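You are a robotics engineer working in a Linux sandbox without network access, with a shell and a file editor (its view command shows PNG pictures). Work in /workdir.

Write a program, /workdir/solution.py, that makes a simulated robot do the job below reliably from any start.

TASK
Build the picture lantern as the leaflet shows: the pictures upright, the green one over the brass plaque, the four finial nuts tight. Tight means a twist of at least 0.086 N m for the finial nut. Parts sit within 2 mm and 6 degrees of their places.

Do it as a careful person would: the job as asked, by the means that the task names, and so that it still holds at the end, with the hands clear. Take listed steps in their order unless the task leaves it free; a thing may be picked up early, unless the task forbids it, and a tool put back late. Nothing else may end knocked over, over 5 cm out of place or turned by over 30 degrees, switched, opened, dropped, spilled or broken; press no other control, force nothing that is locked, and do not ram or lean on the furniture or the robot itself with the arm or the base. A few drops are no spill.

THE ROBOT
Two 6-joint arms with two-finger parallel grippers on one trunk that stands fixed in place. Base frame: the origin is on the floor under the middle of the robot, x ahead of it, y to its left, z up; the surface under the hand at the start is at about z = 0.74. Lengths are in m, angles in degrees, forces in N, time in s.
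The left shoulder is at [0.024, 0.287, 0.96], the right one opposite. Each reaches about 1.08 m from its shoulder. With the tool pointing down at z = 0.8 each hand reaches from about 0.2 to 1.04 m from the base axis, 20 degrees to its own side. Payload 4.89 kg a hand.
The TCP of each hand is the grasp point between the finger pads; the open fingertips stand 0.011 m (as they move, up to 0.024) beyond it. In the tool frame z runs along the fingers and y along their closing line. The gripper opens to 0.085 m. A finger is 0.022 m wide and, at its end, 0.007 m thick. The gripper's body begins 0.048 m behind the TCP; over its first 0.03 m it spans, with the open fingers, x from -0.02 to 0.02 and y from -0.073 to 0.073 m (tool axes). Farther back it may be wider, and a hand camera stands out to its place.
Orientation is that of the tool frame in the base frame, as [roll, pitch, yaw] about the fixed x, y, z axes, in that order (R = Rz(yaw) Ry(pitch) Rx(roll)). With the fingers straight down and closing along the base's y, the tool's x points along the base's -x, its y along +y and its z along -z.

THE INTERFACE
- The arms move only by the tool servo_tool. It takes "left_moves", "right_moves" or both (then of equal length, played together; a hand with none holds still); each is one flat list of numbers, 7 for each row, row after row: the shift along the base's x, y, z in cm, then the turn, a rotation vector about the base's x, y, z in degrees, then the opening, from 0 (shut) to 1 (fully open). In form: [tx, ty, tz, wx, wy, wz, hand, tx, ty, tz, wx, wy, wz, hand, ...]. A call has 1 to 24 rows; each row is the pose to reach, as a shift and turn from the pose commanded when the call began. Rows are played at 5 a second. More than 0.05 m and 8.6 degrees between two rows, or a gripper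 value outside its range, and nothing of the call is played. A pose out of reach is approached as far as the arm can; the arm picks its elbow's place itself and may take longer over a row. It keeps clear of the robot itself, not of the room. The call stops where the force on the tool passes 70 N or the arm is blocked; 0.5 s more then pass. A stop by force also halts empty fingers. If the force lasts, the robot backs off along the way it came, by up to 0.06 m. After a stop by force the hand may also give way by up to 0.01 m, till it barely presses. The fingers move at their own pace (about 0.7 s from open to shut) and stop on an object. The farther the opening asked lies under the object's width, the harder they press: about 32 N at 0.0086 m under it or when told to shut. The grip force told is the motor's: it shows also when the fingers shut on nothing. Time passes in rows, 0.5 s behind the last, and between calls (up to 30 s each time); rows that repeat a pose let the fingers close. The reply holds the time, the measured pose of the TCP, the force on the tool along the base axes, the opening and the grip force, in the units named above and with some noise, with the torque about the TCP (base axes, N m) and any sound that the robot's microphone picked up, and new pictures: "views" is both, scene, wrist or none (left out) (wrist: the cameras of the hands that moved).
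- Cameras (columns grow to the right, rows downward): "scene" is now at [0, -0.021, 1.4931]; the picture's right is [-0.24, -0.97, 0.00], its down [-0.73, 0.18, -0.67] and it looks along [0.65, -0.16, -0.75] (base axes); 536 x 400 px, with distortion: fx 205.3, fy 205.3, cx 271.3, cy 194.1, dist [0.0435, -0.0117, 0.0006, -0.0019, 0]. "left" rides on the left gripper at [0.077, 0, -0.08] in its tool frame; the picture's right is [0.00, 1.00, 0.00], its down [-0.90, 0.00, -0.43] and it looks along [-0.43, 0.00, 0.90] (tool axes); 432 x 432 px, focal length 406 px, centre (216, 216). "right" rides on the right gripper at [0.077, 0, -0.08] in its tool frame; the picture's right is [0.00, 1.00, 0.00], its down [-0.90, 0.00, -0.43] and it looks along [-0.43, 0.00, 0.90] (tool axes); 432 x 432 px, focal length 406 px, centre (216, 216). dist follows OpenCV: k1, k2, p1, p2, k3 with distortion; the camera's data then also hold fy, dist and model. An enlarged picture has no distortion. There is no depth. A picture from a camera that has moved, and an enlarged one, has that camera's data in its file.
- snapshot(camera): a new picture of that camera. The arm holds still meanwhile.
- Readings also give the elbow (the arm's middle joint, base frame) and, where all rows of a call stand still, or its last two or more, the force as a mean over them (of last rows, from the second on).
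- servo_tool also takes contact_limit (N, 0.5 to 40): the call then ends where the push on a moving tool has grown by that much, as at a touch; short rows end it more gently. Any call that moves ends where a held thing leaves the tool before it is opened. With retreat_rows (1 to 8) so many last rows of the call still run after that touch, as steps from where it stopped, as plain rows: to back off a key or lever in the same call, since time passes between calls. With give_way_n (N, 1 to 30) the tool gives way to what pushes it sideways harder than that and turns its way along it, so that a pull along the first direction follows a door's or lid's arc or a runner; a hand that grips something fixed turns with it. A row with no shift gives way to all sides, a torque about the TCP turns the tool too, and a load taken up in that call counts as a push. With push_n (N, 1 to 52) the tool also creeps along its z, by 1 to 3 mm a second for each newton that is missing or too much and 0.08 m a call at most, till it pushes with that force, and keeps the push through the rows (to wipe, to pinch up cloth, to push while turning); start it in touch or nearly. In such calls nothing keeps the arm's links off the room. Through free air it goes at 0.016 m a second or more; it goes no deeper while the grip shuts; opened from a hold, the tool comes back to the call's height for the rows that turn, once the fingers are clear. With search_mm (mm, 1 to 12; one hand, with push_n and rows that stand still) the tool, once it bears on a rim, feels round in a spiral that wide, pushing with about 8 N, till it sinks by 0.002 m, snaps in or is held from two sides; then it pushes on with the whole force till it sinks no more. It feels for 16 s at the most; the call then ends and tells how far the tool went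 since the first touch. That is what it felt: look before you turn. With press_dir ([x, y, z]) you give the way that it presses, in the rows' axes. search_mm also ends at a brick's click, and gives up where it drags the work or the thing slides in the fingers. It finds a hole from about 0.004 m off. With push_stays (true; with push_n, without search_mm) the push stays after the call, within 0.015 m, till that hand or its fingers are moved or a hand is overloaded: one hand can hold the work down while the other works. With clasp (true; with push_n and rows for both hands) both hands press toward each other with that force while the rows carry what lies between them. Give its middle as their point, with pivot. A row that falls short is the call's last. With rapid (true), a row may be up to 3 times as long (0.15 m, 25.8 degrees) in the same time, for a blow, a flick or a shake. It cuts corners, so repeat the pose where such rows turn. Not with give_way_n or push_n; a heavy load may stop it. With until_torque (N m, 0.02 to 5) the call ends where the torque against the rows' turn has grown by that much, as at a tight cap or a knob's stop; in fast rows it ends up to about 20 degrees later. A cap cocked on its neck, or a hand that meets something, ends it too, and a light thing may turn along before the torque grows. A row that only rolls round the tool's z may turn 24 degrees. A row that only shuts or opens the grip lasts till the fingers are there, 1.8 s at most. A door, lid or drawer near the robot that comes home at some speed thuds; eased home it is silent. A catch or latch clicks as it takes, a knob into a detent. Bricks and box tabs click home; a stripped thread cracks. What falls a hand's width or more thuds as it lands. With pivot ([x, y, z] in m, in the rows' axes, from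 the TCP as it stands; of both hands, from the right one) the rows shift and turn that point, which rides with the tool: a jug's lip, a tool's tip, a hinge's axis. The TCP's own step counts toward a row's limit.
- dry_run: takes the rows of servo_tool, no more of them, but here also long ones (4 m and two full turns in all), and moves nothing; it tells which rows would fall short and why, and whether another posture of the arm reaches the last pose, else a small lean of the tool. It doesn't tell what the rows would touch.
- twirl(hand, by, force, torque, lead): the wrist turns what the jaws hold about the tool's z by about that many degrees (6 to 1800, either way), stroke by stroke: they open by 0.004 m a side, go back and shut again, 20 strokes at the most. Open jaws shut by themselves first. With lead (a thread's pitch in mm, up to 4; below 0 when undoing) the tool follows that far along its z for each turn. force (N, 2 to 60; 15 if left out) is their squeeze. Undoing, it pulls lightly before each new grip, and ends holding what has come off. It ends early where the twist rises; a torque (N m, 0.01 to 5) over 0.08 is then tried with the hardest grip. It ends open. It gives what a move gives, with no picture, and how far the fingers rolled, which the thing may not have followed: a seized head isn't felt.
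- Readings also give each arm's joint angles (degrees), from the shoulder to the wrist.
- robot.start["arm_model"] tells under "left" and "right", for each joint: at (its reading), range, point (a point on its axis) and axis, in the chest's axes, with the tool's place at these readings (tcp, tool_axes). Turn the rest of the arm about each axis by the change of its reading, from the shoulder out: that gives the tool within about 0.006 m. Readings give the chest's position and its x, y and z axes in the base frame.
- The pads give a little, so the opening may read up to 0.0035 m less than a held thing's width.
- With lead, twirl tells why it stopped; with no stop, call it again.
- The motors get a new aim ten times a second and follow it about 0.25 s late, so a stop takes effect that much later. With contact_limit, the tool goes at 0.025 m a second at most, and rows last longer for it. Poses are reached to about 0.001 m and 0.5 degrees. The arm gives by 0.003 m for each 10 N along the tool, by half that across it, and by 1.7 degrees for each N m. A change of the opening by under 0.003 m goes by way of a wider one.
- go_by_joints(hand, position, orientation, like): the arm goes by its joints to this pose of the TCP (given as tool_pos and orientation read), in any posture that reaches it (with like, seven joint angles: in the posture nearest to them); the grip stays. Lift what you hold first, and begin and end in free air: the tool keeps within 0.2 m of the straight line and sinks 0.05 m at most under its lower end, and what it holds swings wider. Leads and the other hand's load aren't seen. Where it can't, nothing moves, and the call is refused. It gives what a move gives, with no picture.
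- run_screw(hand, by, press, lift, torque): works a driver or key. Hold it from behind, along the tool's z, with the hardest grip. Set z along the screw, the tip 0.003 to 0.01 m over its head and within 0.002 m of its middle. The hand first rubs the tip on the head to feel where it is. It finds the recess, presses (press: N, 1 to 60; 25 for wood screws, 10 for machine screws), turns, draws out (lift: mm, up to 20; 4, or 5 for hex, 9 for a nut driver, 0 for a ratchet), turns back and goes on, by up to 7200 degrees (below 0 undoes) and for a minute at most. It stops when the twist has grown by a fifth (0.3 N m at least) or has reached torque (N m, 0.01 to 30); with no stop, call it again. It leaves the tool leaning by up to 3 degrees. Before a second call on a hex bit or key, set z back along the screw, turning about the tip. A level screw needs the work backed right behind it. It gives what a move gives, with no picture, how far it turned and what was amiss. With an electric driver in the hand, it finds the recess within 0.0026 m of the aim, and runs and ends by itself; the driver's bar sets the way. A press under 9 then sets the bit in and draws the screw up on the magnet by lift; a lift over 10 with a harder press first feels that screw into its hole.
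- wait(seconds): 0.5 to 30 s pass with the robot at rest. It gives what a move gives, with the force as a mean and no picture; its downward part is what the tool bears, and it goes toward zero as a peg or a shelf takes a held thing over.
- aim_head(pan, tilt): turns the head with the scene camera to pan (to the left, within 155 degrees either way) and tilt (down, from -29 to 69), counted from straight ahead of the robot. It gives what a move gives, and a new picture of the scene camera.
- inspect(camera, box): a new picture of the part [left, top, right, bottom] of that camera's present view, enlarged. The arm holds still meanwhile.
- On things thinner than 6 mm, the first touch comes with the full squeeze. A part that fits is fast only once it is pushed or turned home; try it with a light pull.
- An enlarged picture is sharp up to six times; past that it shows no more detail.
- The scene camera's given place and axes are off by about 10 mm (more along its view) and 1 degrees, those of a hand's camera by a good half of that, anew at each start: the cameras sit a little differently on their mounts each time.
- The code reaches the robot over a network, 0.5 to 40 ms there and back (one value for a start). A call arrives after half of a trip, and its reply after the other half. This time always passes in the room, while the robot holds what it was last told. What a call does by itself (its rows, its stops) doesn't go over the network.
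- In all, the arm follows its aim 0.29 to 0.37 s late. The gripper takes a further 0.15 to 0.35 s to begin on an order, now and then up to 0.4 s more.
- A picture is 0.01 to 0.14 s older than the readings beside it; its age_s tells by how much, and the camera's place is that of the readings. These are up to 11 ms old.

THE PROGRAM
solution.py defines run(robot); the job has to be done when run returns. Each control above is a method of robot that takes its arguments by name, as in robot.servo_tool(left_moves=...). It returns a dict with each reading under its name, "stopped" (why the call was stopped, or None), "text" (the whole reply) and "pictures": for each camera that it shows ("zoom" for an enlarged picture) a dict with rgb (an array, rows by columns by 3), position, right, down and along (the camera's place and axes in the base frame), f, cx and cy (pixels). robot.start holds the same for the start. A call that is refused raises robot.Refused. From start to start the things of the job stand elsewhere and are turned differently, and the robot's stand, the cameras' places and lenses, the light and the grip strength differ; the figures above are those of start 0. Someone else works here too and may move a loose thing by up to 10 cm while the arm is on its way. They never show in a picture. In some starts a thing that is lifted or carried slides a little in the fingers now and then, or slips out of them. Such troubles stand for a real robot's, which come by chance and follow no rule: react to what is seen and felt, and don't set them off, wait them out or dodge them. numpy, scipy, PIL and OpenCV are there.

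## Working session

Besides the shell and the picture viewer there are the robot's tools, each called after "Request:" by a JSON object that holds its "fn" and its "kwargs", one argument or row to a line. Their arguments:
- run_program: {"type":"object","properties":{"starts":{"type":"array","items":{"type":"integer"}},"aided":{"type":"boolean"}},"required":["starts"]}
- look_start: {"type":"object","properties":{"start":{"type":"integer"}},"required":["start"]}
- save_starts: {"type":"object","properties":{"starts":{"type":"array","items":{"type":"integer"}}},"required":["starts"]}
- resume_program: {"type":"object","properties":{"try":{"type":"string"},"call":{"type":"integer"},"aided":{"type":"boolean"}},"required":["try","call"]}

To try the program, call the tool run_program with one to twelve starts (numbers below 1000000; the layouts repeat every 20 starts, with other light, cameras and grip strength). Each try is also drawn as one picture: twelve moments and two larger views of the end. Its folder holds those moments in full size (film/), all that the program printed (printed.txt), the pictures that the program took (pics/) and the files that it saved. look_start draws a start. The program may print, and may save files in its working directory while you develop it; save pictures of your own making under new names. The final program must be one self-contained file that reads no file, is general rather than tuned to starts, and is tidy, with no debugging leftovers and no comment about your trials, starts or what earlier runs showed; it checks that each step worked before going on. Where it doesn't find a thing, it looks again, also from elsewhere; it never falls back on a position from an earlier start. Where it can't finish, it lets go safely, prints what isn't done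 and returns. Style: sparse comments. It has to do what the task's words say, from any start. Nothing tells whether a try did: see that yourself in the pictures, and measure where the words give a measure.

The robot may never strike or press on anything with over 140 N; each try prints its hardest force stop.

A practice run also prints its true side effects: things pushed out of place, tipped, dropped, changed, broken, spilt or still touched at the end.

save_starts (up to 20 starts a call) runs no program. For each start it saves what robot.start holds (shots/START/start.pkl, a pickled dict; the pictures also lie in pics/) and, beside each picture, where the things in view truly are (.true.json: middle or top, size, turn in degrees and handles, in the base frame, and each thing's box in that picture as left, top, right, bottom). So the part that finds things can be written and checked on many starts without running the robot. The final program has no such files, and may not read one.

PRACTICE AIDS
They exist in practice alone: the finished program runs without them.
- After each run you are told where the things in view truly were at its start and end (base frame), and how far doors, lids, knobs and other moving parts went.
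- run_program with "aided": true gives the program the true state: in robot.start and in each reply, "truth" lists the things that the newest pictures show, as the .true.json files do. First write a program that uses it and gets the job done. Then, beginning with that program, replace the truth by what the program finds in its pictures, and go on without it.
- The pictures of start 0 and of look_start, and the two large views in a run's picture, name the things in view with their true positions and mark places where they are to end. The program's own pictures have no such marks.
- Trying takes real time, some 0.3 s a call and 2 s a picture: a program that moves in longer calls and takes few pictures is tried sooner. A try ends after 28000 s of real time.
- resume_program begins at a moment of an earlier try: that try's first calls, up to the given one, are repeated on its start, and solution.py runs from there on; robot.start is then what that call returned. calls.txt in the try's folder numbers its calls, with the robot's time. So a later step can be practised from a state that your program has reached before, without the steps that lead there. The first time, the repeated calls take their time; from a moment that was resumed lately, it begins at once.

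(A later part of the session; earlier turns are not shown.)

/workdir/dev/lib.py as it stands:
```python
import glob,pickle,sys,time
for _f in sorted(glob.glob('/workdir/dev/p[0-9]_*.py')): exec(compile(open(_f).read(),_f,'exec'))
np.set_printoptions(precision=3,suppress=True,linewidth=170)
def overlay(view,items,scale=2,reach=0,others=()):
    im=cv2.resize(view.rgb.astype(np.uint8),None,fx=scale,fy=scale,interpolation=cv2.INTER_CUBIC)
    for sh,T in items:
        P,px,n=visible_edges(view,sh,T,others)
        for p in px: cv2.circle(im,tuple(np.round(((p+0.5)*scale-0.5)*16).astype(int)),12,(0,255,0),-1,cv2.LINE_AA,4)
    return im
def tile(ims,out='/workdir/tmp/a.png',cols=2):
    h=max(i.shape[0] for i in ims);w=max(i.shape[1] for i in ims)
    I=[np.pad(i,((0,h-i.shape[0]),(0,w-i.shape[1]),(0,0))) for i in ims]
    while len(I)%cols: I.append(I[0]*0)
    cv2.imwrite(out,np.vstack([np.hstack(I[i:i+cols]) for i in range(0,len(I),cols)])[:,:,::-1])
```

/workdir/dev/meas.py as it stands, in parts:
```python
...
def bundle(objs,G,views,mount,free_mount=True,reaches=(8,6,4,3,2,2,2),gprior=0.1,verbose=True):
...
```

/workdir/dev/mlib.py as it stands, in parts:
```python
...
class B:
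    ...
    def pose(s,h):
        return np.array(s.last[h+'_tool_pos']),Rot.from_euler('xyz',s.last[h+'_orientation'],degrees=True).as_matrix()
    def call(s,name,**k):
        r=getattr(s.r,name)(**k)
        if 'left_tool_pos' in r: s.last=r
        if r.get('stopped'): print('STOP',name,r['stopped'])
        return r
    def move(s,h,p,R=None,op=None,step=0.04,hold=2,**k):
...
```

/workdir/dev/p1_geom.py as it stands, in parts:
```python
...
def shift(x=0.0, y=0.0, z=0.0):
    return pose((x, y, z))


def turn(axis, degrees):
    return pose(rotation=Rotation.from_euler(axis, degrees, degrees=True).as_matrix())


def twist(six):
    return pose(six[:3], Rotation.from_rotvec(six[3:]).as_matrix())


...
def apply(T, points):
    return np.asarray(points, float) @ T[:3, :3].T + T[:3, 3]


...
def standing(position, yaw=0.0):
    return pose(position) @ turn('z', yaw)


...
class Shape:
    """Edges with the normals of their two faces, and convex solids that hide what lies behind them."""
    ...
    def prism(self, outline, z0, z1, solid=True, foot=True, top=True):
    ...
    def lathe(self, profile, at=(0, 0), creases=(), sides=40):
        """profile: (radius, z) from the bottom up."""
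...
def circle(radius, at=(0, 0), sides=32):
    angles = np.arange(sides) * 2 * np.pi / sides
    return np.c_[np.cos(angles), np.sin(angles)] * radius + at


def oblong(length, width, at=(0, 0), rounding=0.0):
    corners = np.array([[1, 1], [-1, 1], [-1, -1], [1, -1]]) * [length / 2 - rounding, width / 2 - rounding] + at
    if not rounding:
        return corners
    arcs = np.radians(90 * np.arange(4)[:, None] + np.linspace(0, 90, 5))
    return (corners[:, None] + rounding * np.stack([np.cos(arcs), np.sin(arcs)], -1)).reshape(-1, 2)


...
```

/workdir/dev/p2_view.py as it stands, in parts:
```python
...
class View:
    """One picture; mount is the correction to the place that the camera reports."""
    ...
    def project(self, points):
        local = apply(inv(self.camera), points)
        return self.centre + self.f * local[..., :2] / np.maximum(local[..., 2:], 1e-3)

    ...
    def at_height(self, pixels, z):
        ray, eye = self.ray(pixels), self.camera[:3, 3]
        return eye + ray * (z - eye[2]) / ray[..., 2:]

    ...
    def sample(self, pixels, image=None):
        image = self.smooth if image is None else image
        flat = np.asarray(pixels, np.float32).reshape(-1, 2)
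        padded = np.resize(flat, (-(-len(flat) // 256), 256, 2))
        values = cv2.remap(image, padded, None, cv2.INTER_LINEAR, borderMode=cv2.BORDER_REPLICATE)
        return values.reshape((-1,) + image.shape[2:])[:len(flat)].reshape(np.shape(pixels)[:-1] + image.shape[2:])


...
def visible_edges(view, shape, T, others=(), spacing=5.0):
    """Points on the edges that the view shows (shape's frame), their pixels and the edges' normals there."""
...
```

Request:
{"fn": "run_program", "kwargs": {
  "starts": [9]
}}

```text
start 9: the program ran to its end; ended at 131 s after 103 calls; force stops 0; side effects: none; picture: runs/006_start9/film.png
truly, at the start (base frame, m): lantern base middle [0.551, 0.02, 0.799], turned -20.0 degrees; battery tea light middle [0.539, -0.278, 0.758], turned 65.0 degrees; diffuser tube middle [0.554, 0.218, 0.77], turned 71.0 degrees; corner post middle [0.704, -0.068, 0.792], turned -95.0 degrees; corner post middle [0.7, -0.112, 0.792], turned -95.0 degrees; corner post middle [0.696, -0.157, 0.792], turned -95.0 degrees; corner post middle [0.692, -0.202, 0.792], turned -95.0 degrees; spring panel middle [0.64, 0.293, 0.786], turned 0.0 degrees; summer panel middle [0.639, 0.397, 0.786], turned 0.0 degrees; autumn panel middle [0.641, 0.241, 0.786], turned 0.0 degrees; winter panel middle [0.64, 0.348, 0.786], turned 0.0 degrees; lantern roof middle [0.588, -0.159, 0.76], turned 96.0 degrees; finial nut middle [0.531, 0.311, 0.752], turned -46.0 degrees; finial nut middle [0.469, 0.394, 0.752], turned -50.0 degrees; finial nut middle [0.639, 0.132, 0.752], turned -125.0 degrees; finial nut middle [0.68, 0.173, 0.752], turned 130.0 degrees
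truly, at the end (base frame, m): lantern base middle [0.551, 0.02, 0.799], turned -20.0 degrees; battery tea light middle [0.539, -0.278, 0.758], turned 65.0 degrees; diffuser tube middle [0.554, 0.218, 0.77], turned 71.0 degrees; corner post middle [0.704, -0.068, 0.792], turned -95.0 degrees; corner post middle [0.7, -0.112, 0.792], turned -95.0 degrees; corner post middle [0.696, -0.157, 0.792], turned -95.0 degrees; corner post middle [0.692, -0.202, 0.792], turned -95.0 degrees; spring panel middle [0.64, 0.293, 0.786], turned 0.0 degrees; summer panel middle [0.639, 0.397, 0.786], turned 0.0 degrees; autumn panel middle [0.641, 0.241, 0.786], turned 0.0 degrees; winter panel middle [0.64, 0.348, 0.786], turned 0.0 degrees; lantern roof middle [0.588, -0.159, 0.76], turned 96.0 degrees; finial nut middle [0.531, 0.311, 0.752], turned -46.0 degrees; finial nut middle [0.469, 0.394, 0.752], turned -50.0 degrees; finial nut middle [0.639, 0.132, 0.752], turned -125.0 degrees; finial nut middle [0.68, 0.173, 0.752], turned 130.0 degrees
```

```bash
cd /workdir; cat $(ls -d runs/*|tail -1)/steps.txt | sed 's/  */ /g; s/-0\.0/0/g; s/0\.0/0/g'
```

```text
## zero
abs [ 597.3 -201.7 968.4]
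cmd [0 0 0 0 0 0] got [0 0 0] [0 0 0] 3.5
cmd [0 0 0 0 0 0] got [0 0 0] [0 0 0] 4.5
cmd [0 0 0 0 0 0] got [0 0 0] [0 0 0] 5.5
cmd [0 0 0 0 0 0] got [0 0 0] [0 0 0] 6.6
cmd [0 0 0 0 0 0] got [0 0 0] [0 0 0] 7.6
cmd [0 0 0 0 0 0] got [0 0 0] [0 0 0] 8.7
cmd [0 0 0 0 0 0] got [0 0 0] [0 0 0] 9.7
cmd [0 0 0 0 0 0] got [0 0 0] [0 0 0] 10.7
cmd [0 0 0 0 0 0] got [0 0 0] [0 0 0] 11.8
cmd [0 0 0 0 0 0] got [0 0 0] [0 0 0] 12.8
cmd [0 0 0 0 0 0] got [0 0 0] [0 0 0] 13.8
cmd [0 0 0 0 0 0] got [0 0 0] [0 0 0] 14.9
## x.2
abs [ 597.3 -201.7 968.4]
cmd [0.2 0 0 0 0 0] got [0.8 1.4 0.9] [0 0 0] 15.9
cmd [0.4 0 0 0 0 0] got [2.0 1.1 1.0] [0 0 0] 16.9
cmd [0.6 0 0 0 0 0] got [2.0 1.2 1.0] [0 0 0] 18.0
cmd [0.8 0 0 0 0 0] got [2.9 1.3 0.9] [0 0 0] 19.0
cmd [1.0 0 0 0 0 0] got [3.0 1.4 2.0] [0 0 0] 20.1
cmd [1.2 0 0 0 0 0] got [4.0 1.3 2.0] [0 0 0] 21.1
cmd [1.4 0 0 0 0 0] got [4.0 1.4 2.0] [0 0 0] 22.1
cmd [1.6 0 0 0 0 0] got [4.1 1.4 2.0] [0 0 0] 23.2
cmd [1.8 0 0 0 0 0] got [4.1 1.4 2.0] [0 0 0] 24.2
cmd [2.0 0 0 0 0 0] got [4.0 1.4 2.0] [0 0 0] 25.2
cmd [2.2 0 0 0 0 0] got [4.9 1.4 2.1] [0 0 0] 26.3
cmd [2.4 0 0 0 0 0] got [4.9 1.4 2.1] [0 0 0] 27.3
cmd [2.6 0 0 0 0 0] got [4.9 1.4 2.1] [0 0 0] 28.3
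cmd [2.8 0 0 0 0 0] got [6.0 1.6 2.0] [0 0 0] 29.4
cmd [3.0 0 0 0 0 0] got [6.0 1.6 2.1] [0 0 0] 30.4
cmd [3.2 0 0 0 0 0] got [6.0 1.6 2.0] [0 0 0] 31.4
## y.7
abs [ 603.3 -200.1 970.4]
cmd [0 0.7 0 0 0 0] got [0 0 0.1] [0 0 0] 32.5
cmd [0 1.4 0 0 0 0] got [-0.1 0.8 -1.0] [0 0 0] 33.5
cmd [0 2.1 0 0 0 0] got [ 1.0 1.9 -0.7] [0 0 0] 34.5
cmd [0 2.8 0 0 0 0] got [ 0.7 2.7 -0.9] [0 0 0] 35.6
cmd [0 3.5 0 0 0 0] got [ 0.7 2.7 -0.8] [0 0 0] 36.6
cmd [0 4.2 0 0 0 0] got [ 0.6 5.0 -1.0] [0 0 0] 37.7
cmd [0 4.9 0 0 0 0] got [ 0.7 5.0 -1.0] [0 0 0] 38.7
cmd [0 5.6 0 0 0 0] got [ 0.7 5.0 -1.0] [0 0 0] 39.7
cmd [0 6.3 0 0 0 0] got [ 0.3 7.1 -1.1] [0 0 0] 40.8
cmd [0 7.0 0 0 0 0] got [ 0.3 7.1 -1.1] [0 0 0] 41.8
## x1
abs [ 603.6 -193.0 969.3]
cmd [1.0 0 0 0 0 0] got [ 1.3 -0.2 0.2] [0 0 0] 42.8
cmd [2.0 0 0 0 0 0] got [2.3 0.1 0.3] [0 0 0] 43.9
cmd [3.0 0 0 0 0 0] got [3.4 0.2 0.9] [0 0 0] 44.9
cmd [4.0 0 0 0 0 0] got [ 3.3 -0.8 1.1] [0 0 0] 46.0
cmd [5.0 0 0 0 0 0] got [4.3 0.3 1.0] [0 0 0] 47.0
cmd [6.0 0 0 0 0 0] got [5.1 0.4 1.2] [0 0 0] 48.0
cmd [5.0 0 0 0 0 0] got [4.4 0.4 1.1] [0 0 0] 49.1
cmd [4.0 0 0 0 0 0] got [3.3 0.4 0.8] [0 0 0] 50.1
cmd [3.0 0 0 0 0 0] got [2.3 0.2 0.1] [0 0 0] 51.1
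cmd [2.0 0 0 0 0 0] got [1.3 0 0.1] [0 0 0] 52.2
cmd [1.0 0 0 0 0 0] got [0.4 0.2 0] [0 0 0] 53.2
cmd [0 0 0 0 0 0] got [-0.6 0 0.4] [0 0 0] 54.2
## z5
abs [ 603.0 -193.0 969.7]
cmd [ 0 0 -5.0 0 0 0] got [ 0 0.2 -4.3] [0 0 0] 55.3
cmd [ 0 0 -10 0 0 0] got [ 0 0.1 -9.6] [0 0 0] 56.3
cmd [ 0 0 -15.0 0 0 0] got [ 1.2 -1.1 -14.5] [0 0 0] 57.4
cmd [ 0 0 -20 0 0 0] got [ -0.1 0.1 -19.7] [0 0 0] 58.4
cmd [ 0 0 -25.0 0 0 0] got [ -0.3 1.0 -24.8] [0 0 0] 59.4
cmd [ 0 0 -30 0 0 0] got [ 0 0 -29.0] [0 0 0] 60.5
cmd [ 0 0 -25.0 0 0 0] got [ -0.3 -0.1 -23.6] [0 0 0] 61.5
cmd [ 0 0 -20 0 0 0] got [ -0.2 1.1 -19.4] [0 0 0] 62.5
cmd [ 0 0 -15.0 0 0 0] got [ -0.1 0 -14.7] [0 0 0] 63.6
cmd [ 0 0 -10 0 0 0] got [-0.3 -0.1 -9.3] [0 0 0] 64.6
cmd [ 0 0 -5.0 0 0 0] got [-0.1 -1.1 -5.4] [0 0 0] 65.6
cmd [0 0 0 0 0 0] got [-0.2 0 -0.1] [0 0 0] 66.7
## z30 slow
abs [ 602.8 -193.0 969.6]
cmd [ 0 0 -30 0 0 0] got [ 1.6 -0.5 -28.6] [0 0 0] 69.5
cmd [0 0 0 0 0 0] got [1.5 0.2 0.2] [0 0 0] 72.3
cmd [ 0 0 -30 0 0 0] got [ 0.6 0.3 -29.2] [0 0 0] 75.2
cmd [0 0 0 0 0 0] got [ 0.7 -0.7 -0.3] [0 0 0] 78.0
cmd [ 0 0 -30 0 0 0] got [ 0.8 0.3 -30.1] [0 0 0] 80.8
cmd [0 0 0 0 0 0] got [-0.3 0.1 -0.2] [0 0 0] 83.7
cmd [ 0 0 -30 0 0 0] got [ 0.8 0.4 -30.1] [0 0 0] 86.5
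cmd [0 0 0 0 0 0] got [0.2 0.2 0.1] [0 0 0] 89.4
## z30 contact
abs [ 603.0 -192.8 969.7]
cmd [ 0 0 -30 0 0 0] got [ 0.3 0.5 -28.3] [0 0 0] 91.4
cmd [0 0 0 0 0 0] got [-0.1 0.4 1.3] [0 0 0] 93.4
cmd [ 0 0 -30 0 0 0] got [ -0.6 0.1 -31.5] [0 0 0] 95.5
cmd [0 0 0 0 0 0] got [-0.1 0.2 -0.9] [0 0 0] 97.5
cmd [ 0 0 -30 0 0 0] got [ 0.1 1.3 -29.2] [0 0 0] 99.5
cmd [0 0 0 0 0 0] got [1.1 0.2 0.8] [0 0 0] 101.6
cmd [ 0 0 -30 0 0 0] got [ -0.3 -1.0 -28.6] [0 0 0] 103.6
cmd [0 0 0 0 0 0] got [-0.5 0.4 0.4] [0 0 0] 105.7
## x.3 contact
abs [ 602.5 -192.4 970.1]
cmd [0.3 0 0 0 0 0] got [ 0.9 -0.2 0.3] [0 0 0] 106.7
cmd [0.6 0 0 0 0 0] got [ 1.0 -1.1 -0.8] [0 0 0] 107.7
cmd [0.9 0 0 0 0 0] got [ 1.7 -0.4 0] [0 0 0] 108.8
cmd [1.2 0 0 0 0 0] got [ 1.7 -0.4 -0.1] [0 0 0] 109.8
cmd [1.5 0 0 0 0 0] got [ 2.0 -0.2 -0.9] [0 0 0] 110.8
cmd [1.8 0 0 0 0 0] got [ 2.8 -0.3 0.1] [0 0 0] 111.9
cmd [2.1 0 0 0 0 0] got [ 2.8 -0.3 0.1] [0 0 0] 112.9
cmd [2.4 0 0 0 0 0] got [ 3.9 -0.8 -0.1] [0 0 0] 113.9
cmd [2.7 0 0 0 0 0] got [ 3.8 -0.8 0] [0 0 0] 115.0
cmd [3.0 0 0 0 0 0] got [ 3.8 -0.8 -0.1] [0 0 0] 116.0
## rot
abs [ 606.3 -193.2 970]
cmd [0 0 0 0.2 0 0] got [0 0 0] [0 0 0] 117.0
cmd [0 0 0 0.4 0 0] got [ 0 -0.1 0.1] [ 0.5 0 0] 118.1
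cmd [0 0 0 0.6 0 0] got [0.1 1.0 0.4] [ 0.5 0 0] 119.1
cmd [0 0 0 0.8 0 0] got [0.1 0.9 0.4] [ 0.5 0 0] 120.2
cmd [0 0 0 1.0 0 0] got [0.1 0.8 0.5] [ 1.0 0 0] 121.2
cmd [0 0 0 1.2 0 0] got [0.1 0.8 0.4] [ 1.0 0 0] 122.2
cmd [0 0 0 1.4 0 0] got [0.1 0.7 0.5] [ 1.5 0.1 0] 123.3
cmd [0 0 0 1.6 0 0] got [0.1 0.7 0.4] [ 1.5 0.1 0] 124.3
cmd [0 0 0 1.6 0 0.4] got [0.1 0.8 0.4] [1.5 0.1 0.5] 125.3
cmd [0 0 0 1.6 0 0.8] got [0.1 0.7 0.4] [1.5 0.1 0.5] 126.4
cmd [0 0 0 1.6 0 1.2] got [0.1 0.8 0.4] [1.5 0.1 1.0] 127.4
cmd [0 0 0 1.6 0 1.6] got [ 0 -0.3 0.2] [1.5 0.1 1.5] 128.4
cmd [0 0 0 1.6 0 2.0] got [0.3 0.7 0.2] [1.5 0.1 2.0] 129.5
cmd [0 0 0 1.6 0 2.4] got [0.3 0.6 0.3] [1.5 0.1 2.5] 130.5
```

```bash
cd /workdir; cat dev/mlib.py > solution.py; cat >> solution.py <<'E'
def run(robot):
    np.set_printoptions(precision=1,suppress=True,floatmode='fixed')
    b=B(robot)
    h='right'
    b.move(h,[0.6,-0.2,1.02],hold=5)
    f=open('steps.txt','w')
    def seq(name,steps,n=1,hold=1,**k):
        print('##',name,file=f)
        cum=np.zeros(6); p0,R0=b.pose(h); t0=b.last['time_s']
        for d in steps:
            d=np.array(list(d)+[0]*(6-len(d)),float); cum+=d
            rows=[]
            for i in list(range(1,n+1))+[n]*hold: rows+=list(d[:3]/10*i/n)+list(d[3:]*i/n)+[1]
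            r=b.call('servo_tool',right_moves=[float(x) for x in rows],**k)
            p,R=b.pose(h)
            print(cum[:3],'got',(p-p0)*1000,round(r['time_s']-t0,1),file=f)
        print(r['text'].split('head pan')[1],file=f)
    seq('settle',[(0,0,.01),(0,0,-.01)]*4)
    seq('push1',[(0,0,0)]*8,hold=0,push_n=2)
    seq('up',[(0,0,40)],n=2)
    seq('settle',[(0,0,.01),(0,0,-.01)]*8)
    seq('push3',[(0,0,0)]*3,hold=2,push_n=3)
    seq('up',[(0,0,40)],n=2)
    seq('many tiny',[(0,0,.1),(0,0,-.1)]*4,n=8)
    seq('z2',[(0,0,-2)]*12,hold=0)
    seq('pushdir',[(0,0,0)]*3,hold=0,push_n=2,press_dir=[0.1,0,1])
    seq('giveway',[(0,0,-3)]*6,hold=0,give_way_n=2)
    f.close()
E
cat > dev/measure4.py <<'E'
import sys; sys.path.insert(0,'/workdir/dev')
from meas import *
from scipy.optimize import least_squares
L=pickle.load(open('/workdir/runs/005_start9/explore2.pkl','rb'))
CAM=pose((0.077,0,-0.08),Rotation.from_euler('xyz',[-25.5,0,90],degrees=True).as_matrix())
def base(g):
    s=Shape().prism(oblong(112,112,rounding=6),0,g['bh'],foot=False)
    for c in CORNERS:
        s.rim(oblong(18.6,18.6,c*40),g['bh'])
        s.lathe([(2.3,15),(2.3,108),(2.49,108.01),(2.49,g['top']-0.9),(1.6,g['top'])],c*40,sides=16)
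    s.rim(circle(19.35),g['bh'])
    return s
def coarse(v,sh,T):
    P,px,n=visible_edges(v,sh,T)
    g=np.stack([cv2.Sobel(v.smooth,cv2.CV_32F,1,0),cv2.Sobel(v.smooth,cv2.CV_32F,0,1)],-1)
    mag=cv2.GaussianBlur(np.minimum(np.linalg.norm(g,axis=(2,3)),150),(0,0),1.5)
    d=np.stack(np.meshgrid(np.arange(-40,41,2),np.arange(-40,41,2)),-1).reshape(-1,2)
    return d[np.argmax(v.sample(px[None]+d[:,None],mag).sum(1))]
def mk(i,mode):
    v=View(L[i][2]); p,R=L[i][3]
    if mode[1]=='t': v.reported[:3,:3]=R@CAM[:3,:3]
    if mode[0]=='t': v.reported[:3,3]=p+(v.reported[:3,:3]@CAM[:3,:3].T)@CAM[:3,3]
    return v
for hand,idx in [('right',range(9)),('left',range(9,18))]:
  for mode in ['cc','tc','tt']:
    print('=====',hand,mode)
    views={i:mk(i,mode) for i in idx}; G=dict(bh=20,top=119); T=standing([0.5514,0.021,0.74],-20)
    obs=[]
    for i,v in views.items():
        d=coarse(v,base(G),T); P,px,n=visible_edges(v,base(G),T); obs.append((v,P[::10],px[::10]+d))
    def res(x):
        r=[]
        for v,P,q in obs: v.mount=twist(x); r.append((v.project(apply(T,P))-q).ravel())
        return np.concatenate(r)
    x=least_squares(res,np.zeros(6),x_scale=0.01).x
    objs={'base':[base,T,list(idx),[9,9,9,9,9,9]]}
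    mount=bundle(objs,G,views,twist(x),reaches=(8,6,4,3,2,2,2),gprior=1e6,verbose=(hand=='left'))
    pickle.dump(mount,open(f'/workdir/tmp/m9_{hand}_{mode}.pkl','wb'))
E
python3 dev/measure4.py
```

```text
===== right cc
med 0.216 mount [ 0.65  -2.264  0.242  5.755 10.414  0.147]
{'bh': 20.0, 'top': 119.0}
base [550.7    20.504 739.365] [ -0.039  -0.047 -19.642]
===== right tc
med 0.192 mount [ 0.734 -2.209  0.464  6.187 10.133  0.33 ]
{'bh': 20.0, 'top': 119.0}
base [551.125  20.581 739.647] [ -0.068  -0.043 -19.665]
===== right tt
med 0.279 mount [ 1.123 -2.33   0.569  6.08   8.638  1.262]
{'bh': 20.0, 'top': 119.0}
base [551.265  20.678 739.501] [ -0.075  -0.086 -19.7  ]
===== left cc
med 0.186 mount [ 7.104  3.445 -3.282  3.165 -0.231 14.562]
{'bh': 20.0, 'top': 119.0}
base [550.598  19.874 740.244] [ -0.031  -0.028 -19.66 ]
9 0.19 scale,dx,dy [ 0.047 -0.107 -0.086]
10 0.2 scale,dx,dy [0.18  0.183 0.12 ]
11 0.21 scale,dx,dy [-0.122 -0.127 -0.138]
12 0.14 scale,dx,dy [ 0.243 -0.076  0.007]
13 0.21 scale,dx,dy [-0.692  0.032  0.143]
14 0.16 scale,dx,dy [-0.24   0.111 -0.114]
15 0.26 scale,dx,dy [ 0.099  0.262 -0.176]
16 0.13 scale,dx,dy [ 0.193 -0.086  0.07 ]
17 0.19 scale,dx,dy [0.713 0.007 0.09 ]
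===== left tc
med 0.184 mount [ 6.977  3.445 -3.212  2.753 -0.201 14.091]
{'bh': 20.0, 'top': 119.0}
base [551.153  20.426 739.672] [ -0.049  -0.029 -19.638]
9 0.18 scale,dx,dy [ 0.02   0.107 -0.168]
10 0.21 scale,dx,dy [ 0.501 -0.068 -0.141]
11 0.17 scale,dx,dy [-0.098 -0.131  0.056]
12 0.22 scale,dx,dy [ 0.129 -0.035  0.246]
13 0.21 scale,dx,dy [-0.682 -0.034 -0.19 ]
14 0.17 scale,dx,dy [0.009 0.113 0.085]
15 0.18 scale,dx,dy [0.119 0.077 0.155]
16 0.16 scale,dx,dy [ 0.013  0.037 -0.09 ]
17 0.17 scale,dx,dy [ 0.766 -0.069  0.043]
===== left tt
med 0.211 mount [ 7.2    3.493 -3.404  2.694 -1.477 14.746]
{'bh': 20.0, 'top': 119.0}
base [551.211  20.56  739.947] [ -0.022  -0.039 -19.654]
9 0.17 scale,dx,dy [-0.059  0.069 -0.157]
10 0.37 scale,dx,dy [ 0.109 -0.377 -0.056]
11 0.15 scale,dx,dy [ 0.056 -0.002  0.072]
12 0.15 scale,dx,dy [ 0.188 -0.026  0.023]
13 0.19 scale,dx,dy [-0.411  0.102 -0.084]
14 0.39 scale,dx,dy [-0.005 -0.253  0.425]
15 0.2 scale,dx,dy [-0.114 -0.061  0.25 ]
16 0.14 scale,dx,dy [-0.037  0.032 -0.047]
17 0.44 scale,dx,dy [ 0.606  0.18  -0.419]
```

Request:
{"fn": "run_program", "kwargs": {
  "starts": [9],
  "aided": true
}}

```text
start 9: the program ran to its end; ended at 77 s after 67 calls; force stops 0; side effects: none; picture: runs/007_start9/film.png
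truly, at the start (base frame, m): lantern base middle [0.551, 0.02, 0.799], turned -20.0 degrees; battery tea light middle [0.539, -0.278, 0.758], turned 65.0 degrees; diffuser tube middle [0.554, 0.218, 0.77], turned 71.0 degrees; corner post middle [0.704, -0.068, 0.792], turned -95.0 degrees; corner post middle [0.7, -0.112, 0.792], turned -95.0 degrees; corner post middle [0.696, -0.157, 0.792], turned -95.0 degrees; corner post middle [0.692, -0.202, 0.792], turned -95.0 degrees; spring panel middle [0.64, 0.293, 0.786], turned 0.0 degrees; summer panel middle [0.639, 0.397, 0.786], turned 0.0 degrees; autumn panel middle [0.641, 0.241, 0.786], turned 0.0 degrees; winter panel middle [0.64, 0.348, 0.786], turned 0.0 degrees; lantern roof middle [0.588, -0.159, 0.76], turned 96.0 degrees; finial nut middle [0.531, 0.311, 0.752], turned -46.0 degrees; finial nut middle [0.469, 0.394, 0.752], turned -50.0 degrees; finial nut middle [0.639, 0.132, 0.752], turned -125.0 degrees; finial nut middle [0.68, 0.173, 0.752], turned 130.0 degrees
truly, at the end (base frame, m): lantern base middle [0.551, 0.02, 0.799], turned -20.0 degrees; battery tea light middle [0.539, -0.278, 0.758], turned 65.0 degrees; diffuser tube middle [0.554, 0.218, 0.77], turned 71.0 degrees; corner post middle [0.704, -0.068, 0.792], turned -95.0 degrees; corner post middle [0.7, -0.112, 0.792], turned -95.0 degrees; corner post middle [0.696, -0.157, 0.792], turned -95.0 degrees; corner post middle [0.692, -0.202, 0.792], turned -95.0 degrees; spring panel middle [0.64, 0.293, 0.786], turned 0.0 degrees; summer panel middle [0.639, 0.397, 0.786], turned 0.0 degrees; autumn panel middle [0.641, 0.241, 0.786], turned 0.0 degrees; winter panel middle [0.64, 0.348, 0.786], turned 0.0 degrees; lantern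 roof middle [0.588, -0.159, 0.76], turned 96.0 degrees; finial nut middle [0.531, 0.311, 0.752], turned -46.0 degrees; finial nut middle [0.469, 0.394, 0.752], turned -50.0 degrees; finial nut middle [0.639, 0.132, 0.752], turned -125.0 degrees; finial nut middle [0.68, 0.173, 0.752], turned 130.0 degrees
```

```bash
cd /workdir; cat $(ls -d runs/*|tail -1)/steps.txt | sed 's/  */ /g; s/-0\.0/0/g; s/0\.0/0/g' | grep -v '^$'
```

```text
## settle
[0 0 0] got [0 0 0] 1.1
[0 0 0] got [0 0 0] 2.1
[0 0 0] got [0 0 0] 3.2
[0 0 0] got [0 0 0] 4.2
[0 0 0] got [0 0 0] 5.2
[0 0 0] got [0 0 0] 6.3
[0 0 0] got [0 0 0] 7.3
[0 0 0] got [0 0 0] 8.3
, tilt: [3.5, 50.5]
## push1
[0 0 0] got [ 0 0 -1.1] 0.9
[0 0 0] got [ 0 0 -1.1] 1.7
[0 0 0] got [-0.2 0 -2.1] 2.5
[0 0 0] got [-0.1 0 -3.3] 3.4
[0 0 0] got [-0.1 0.1 -4.1] 4.2
[0 0 0] got [-0.1 0.1 -4.1] 5.1
[0 0 0] got [ 0 0.2 -5.2] 5.9
[0 0 0] got [-0.1 -1.1 -6.3] 6.7
, tilt: [3.5, 50.5]
## up
[ 0 0 40] got [ 1.0 0.8 39.7] 1.3
, tilt: [3.5, 50.5]
## settle
[0 0 0] got [ 0 0 -0.2] 1.0
[0 0 0] got [ 0 0 -0.2] 2.0
[0 0 0] got [ 0 0 -0.1] 3.1
[0 0 0] got [ 0 0 -0.1] 4.1
[0 0 0] got [ 0 0 -0.1] 5.1
[0 0 0] got [ 0 0 -0.1] 6.2
[0 0 0] got [ 0 0 -0.1] 7.2
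[0 0 0] got [ 0 0 -0.1] 8.3
[0 0 0] got [ 0 0 -0.1] 9.3
[0 0 0] got [ 0 0 -0.1] 10.3
[0 0 0] got [ 0 0 -0.1] 11.4
[0 0 0] got [ 0 0 -0.1] 12.4
[0 0 0] got [ 0 0 -0.1] 13.4
[0 0 0] got [ 0 0 -0.1] 14.5
[0 0 0] got [ 0 0 -0.1] 15.5
[0 0 0] got [ 0 0 -0.1] 16.5
, tilt: [3.5, 50.5]
## push3
[0 0 0] got [ 0 0 -3.5] 1.3
[0 0 0] got [-0.9 0 -7.4] 2.5
[0 0 0] got [ -0.5 0.1 -10.5] 3.8
, tilt: [3.5, 50.5]
## up
[ 0 0 40] got [ 1.0 -0.6 40.4] 1.2
, tilt: [3.5, 50.5]
## many tiny
[0 0 0.1] got [-0.1 -0.1 1.0] 2.4
[0 0 0] got [-1.0 -0.1 -0.1] 4.9
[0 0 0.1] got [-1.0 -0.1 -0.1] 7.3
[0 0 0] got [-1.0 -0.1 -0.1] 9.7
[0 0 0.1] got [-1.0 -0.1 -0.1] 12.2
[0 0 0] got [-1.0 -0.1 -0.1] 14.6
[0 0 0.1] got [-1.0 -0.1 -0.1] 17.0
[0 0 0] got [-1.0 -0.1 -0.1] 19.5
, tilt: [3.5, 50.5]
## z2
[ 0 0 -2.0] got [-0.2 0 -3.1] 0.8
[ 0 0 -4.0] got [-0.2 0 -5.2] 1.6
[ 0 0 -6.0] got [ 0 1.2 -7.5] 2.5
[ 0 0 -8.0] got [-0.1 0.3 -8.9] 3.3
[ 0 0 -10] got [ -0.1 0.2 -11.6] 4.2
[ 0 0 -12.0] got [ -0.1 0.3 -12.2] 5.0
[ 0 0 -14.0] got [ 0.1 0.4 -14.8] 5.8
[ 0 0 -16.0] got [ 0.1 -0.9 -16.7] 6.7
[ 0 0 -18.0] got [ -0.1 0.1 -17.7] 7.5
[ 0 0 -20] got [ 0 0.3 -20.7] 8.3
[ 0 0 -22.0] got [ 0 0.4 -22.9] 9.2
[ 0 0 -24.0] got [ 0 0.2 -24.5] 10
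, tilt: [3.5, 50.5]
## pushdir
[0 0 0] got [-0.2 0.1 0.9] 0.8
[0 0 0] got [-0.1 0.1 0.9] 1.7
[0 0 0] got [-0.2 0.2 2.0] 2.5
, tilt: [3.5, 50.5]
## giveway
[ 0 0 -3.0] got [ 0.2 -0.1 -2.3] 0.8
[ 0 0 -6.0] got [ 0 -0.1 -6.1] 1.7
[ 0 0 -9.0] got [ 0.1 -0.1 -8.4] 2.5
[ 0 0 -12.0] got [ 0.4 -0.1 -11.3] 3.4
[ 0 0 -15.0] got [ 0.4 -0.3 -14.3] 4.2
[ 0 0 -18.0] got [ 0.3 -0.2 -17.6] 5.0
, tilt: [3.5, 50.5]
```

```bash
cd /workdir; cat > dev/measure5.py <<'E'
import sys; sys.path.insert(0,'/workdir/dev')
from meas import *
L=pickle.load(open('/workdir/runs/005_start9/explore2.pkl','rb'))
CAM=pose((0.077,0,-0.08),Rotation.from_euler('xyz',[-25.5,0,90],degrees=True).as_matrix())
def mk(i):
    v=View(L[i][2]); p,R=L[i][3]
    v.reported[:3,3]=p+(v.reported[:3,:3]@CAM[:3,:3].T)@CAM[:3,3]
    return v
views={i:mk(i) for i in range(18,34)}
mount=pickle.load(open('/workdir/tmp/m9_left_tc.pkl','rb'))
def light(g): return Shape().lathe([(g['r'],0),(g['r'],g['h0']),(g['r1'],g['h'])],creases=(2,)).lathe([(g['f0'],g['h']),(g['fr'],g['fz']),(g['ft'],g['ftop'])],sides=16)
def nut(g): return Shape().lathe([(g['nr'],0),(g['nr'],g['n0']),(g['nr1'],g['n1']),(g['nr2'],g['n2']),(g['nr3'],g['ntop'])])
def panel(g): return Shape().prism(oblong(g['pw'],g['pt']),g['p0'],g['ph'],foot=False)
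G=dict(r=19,h0=16,r1=17.6,h=18,f0=3,fr=4.8,fz=24,ft=1,ftop=36,nr=8.9,n0=14.2,nr1=7.55,n1=19.3,nr2=3.2,n2=23.8,nr3=1.85,ntop=25.3,pw=69,pt=3.8,ph=83,p0=2)
objs={'light':[light,standing([0.539,-0.278,0.7397]),[18,19,20],[9,9,.001,.001,.001,.001]],'nut':[nut,standing([0.531,0.311,0.7397]),[21,22,23,24],[9,9,.001,.001,.001,.001]],
 'panel':[panel,standing([0.639,0.397,0.7862])@turn('x',-2)@shift(z=-0.0415),[25,26,27,28,29],[9,9,.001,20,.001,20]]}
bundle(objs,G,views,mount,False,reaches=(8,6,4,4,3,2,2),gprior=1,verbose=False)
ims=[overlay(views[i],[(objs[n][0](G),objs[n][1])],1.25) for n,i in [('light',19),('nut',22),('panel',25),('panel',26),('panel',27),('panel',28)]]
# fingers
for i,w in [(30,85.2),(31,42.5),(33,0.1)]:
    v=views[i]; T=v.reported@inv(CAM)
    s=Shape(); z={30:11,31:22,33:24}[i]
    for sg in (-1,1): s.prism(oblong(22,7,(0,sg*(w/2+3.5))),z-37,z)
    ims.append(overlay(v,[(s,T)],1.25))
tile(ims,cols=3)
v=views[28]
for name,px,z in [('cheek',(298,128),.764),('cheek',(298,288),.764),('plate',(358,120),.745),('plate',(358,287),.745)]: print(name,v.at_height(px,z)*1000)
cv2.imwrite('/workdir/tmp/b.png',np.hstack([cv2.resize(views[i].rgb[...,::-1],None,fx=2,fy=2,interpolation=cv2.INTER_CUBIC) for i in (26,29)]))
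E
python3 dev/measure5.py
```

```text
med 0.415 mount [ 6.977  3.445 -3.212  2.753 -0.201 14.091]
{'r': 18.92, 'h0': 14.91, 'r1': 16.99, 'h': 17.25, 'f0': 2.89, 'fr': 4.98, 'fz': 24.04, 'ft': 0.92, 'ftop': 36.28, 'nr': 8.89, 'n0': 13.86, 'nr1': 7.55, 'n1': 19.04, 'nr2': 3.15, 'n2': 23.68, 'nr3': 2.01, 'ntop': 24.98, 'pw': 68.49, 'pt': 3.14, 'ph': 85.44, 'p0': 2.0}
light [ 538.751 -278.039  739.701] [-0.  0.  0.]
nut [531.233 310.505 739.701] [ 0. -0.  0.]
panel [639.127 397.348 744.661] [-1.369  0.005  0.304]
cheek [614.67  429.554 764.   ]
cheek [667.499 428.76  764.   ]
plate [610.334 452.624 745.   ]
plate [669.277 451.763 745.   ][ WARN:0@2.951] global loadsave.cpp:1063 imwrite_ Unsupported depth image for selected encoder is fallbacked to CV_8U.
```

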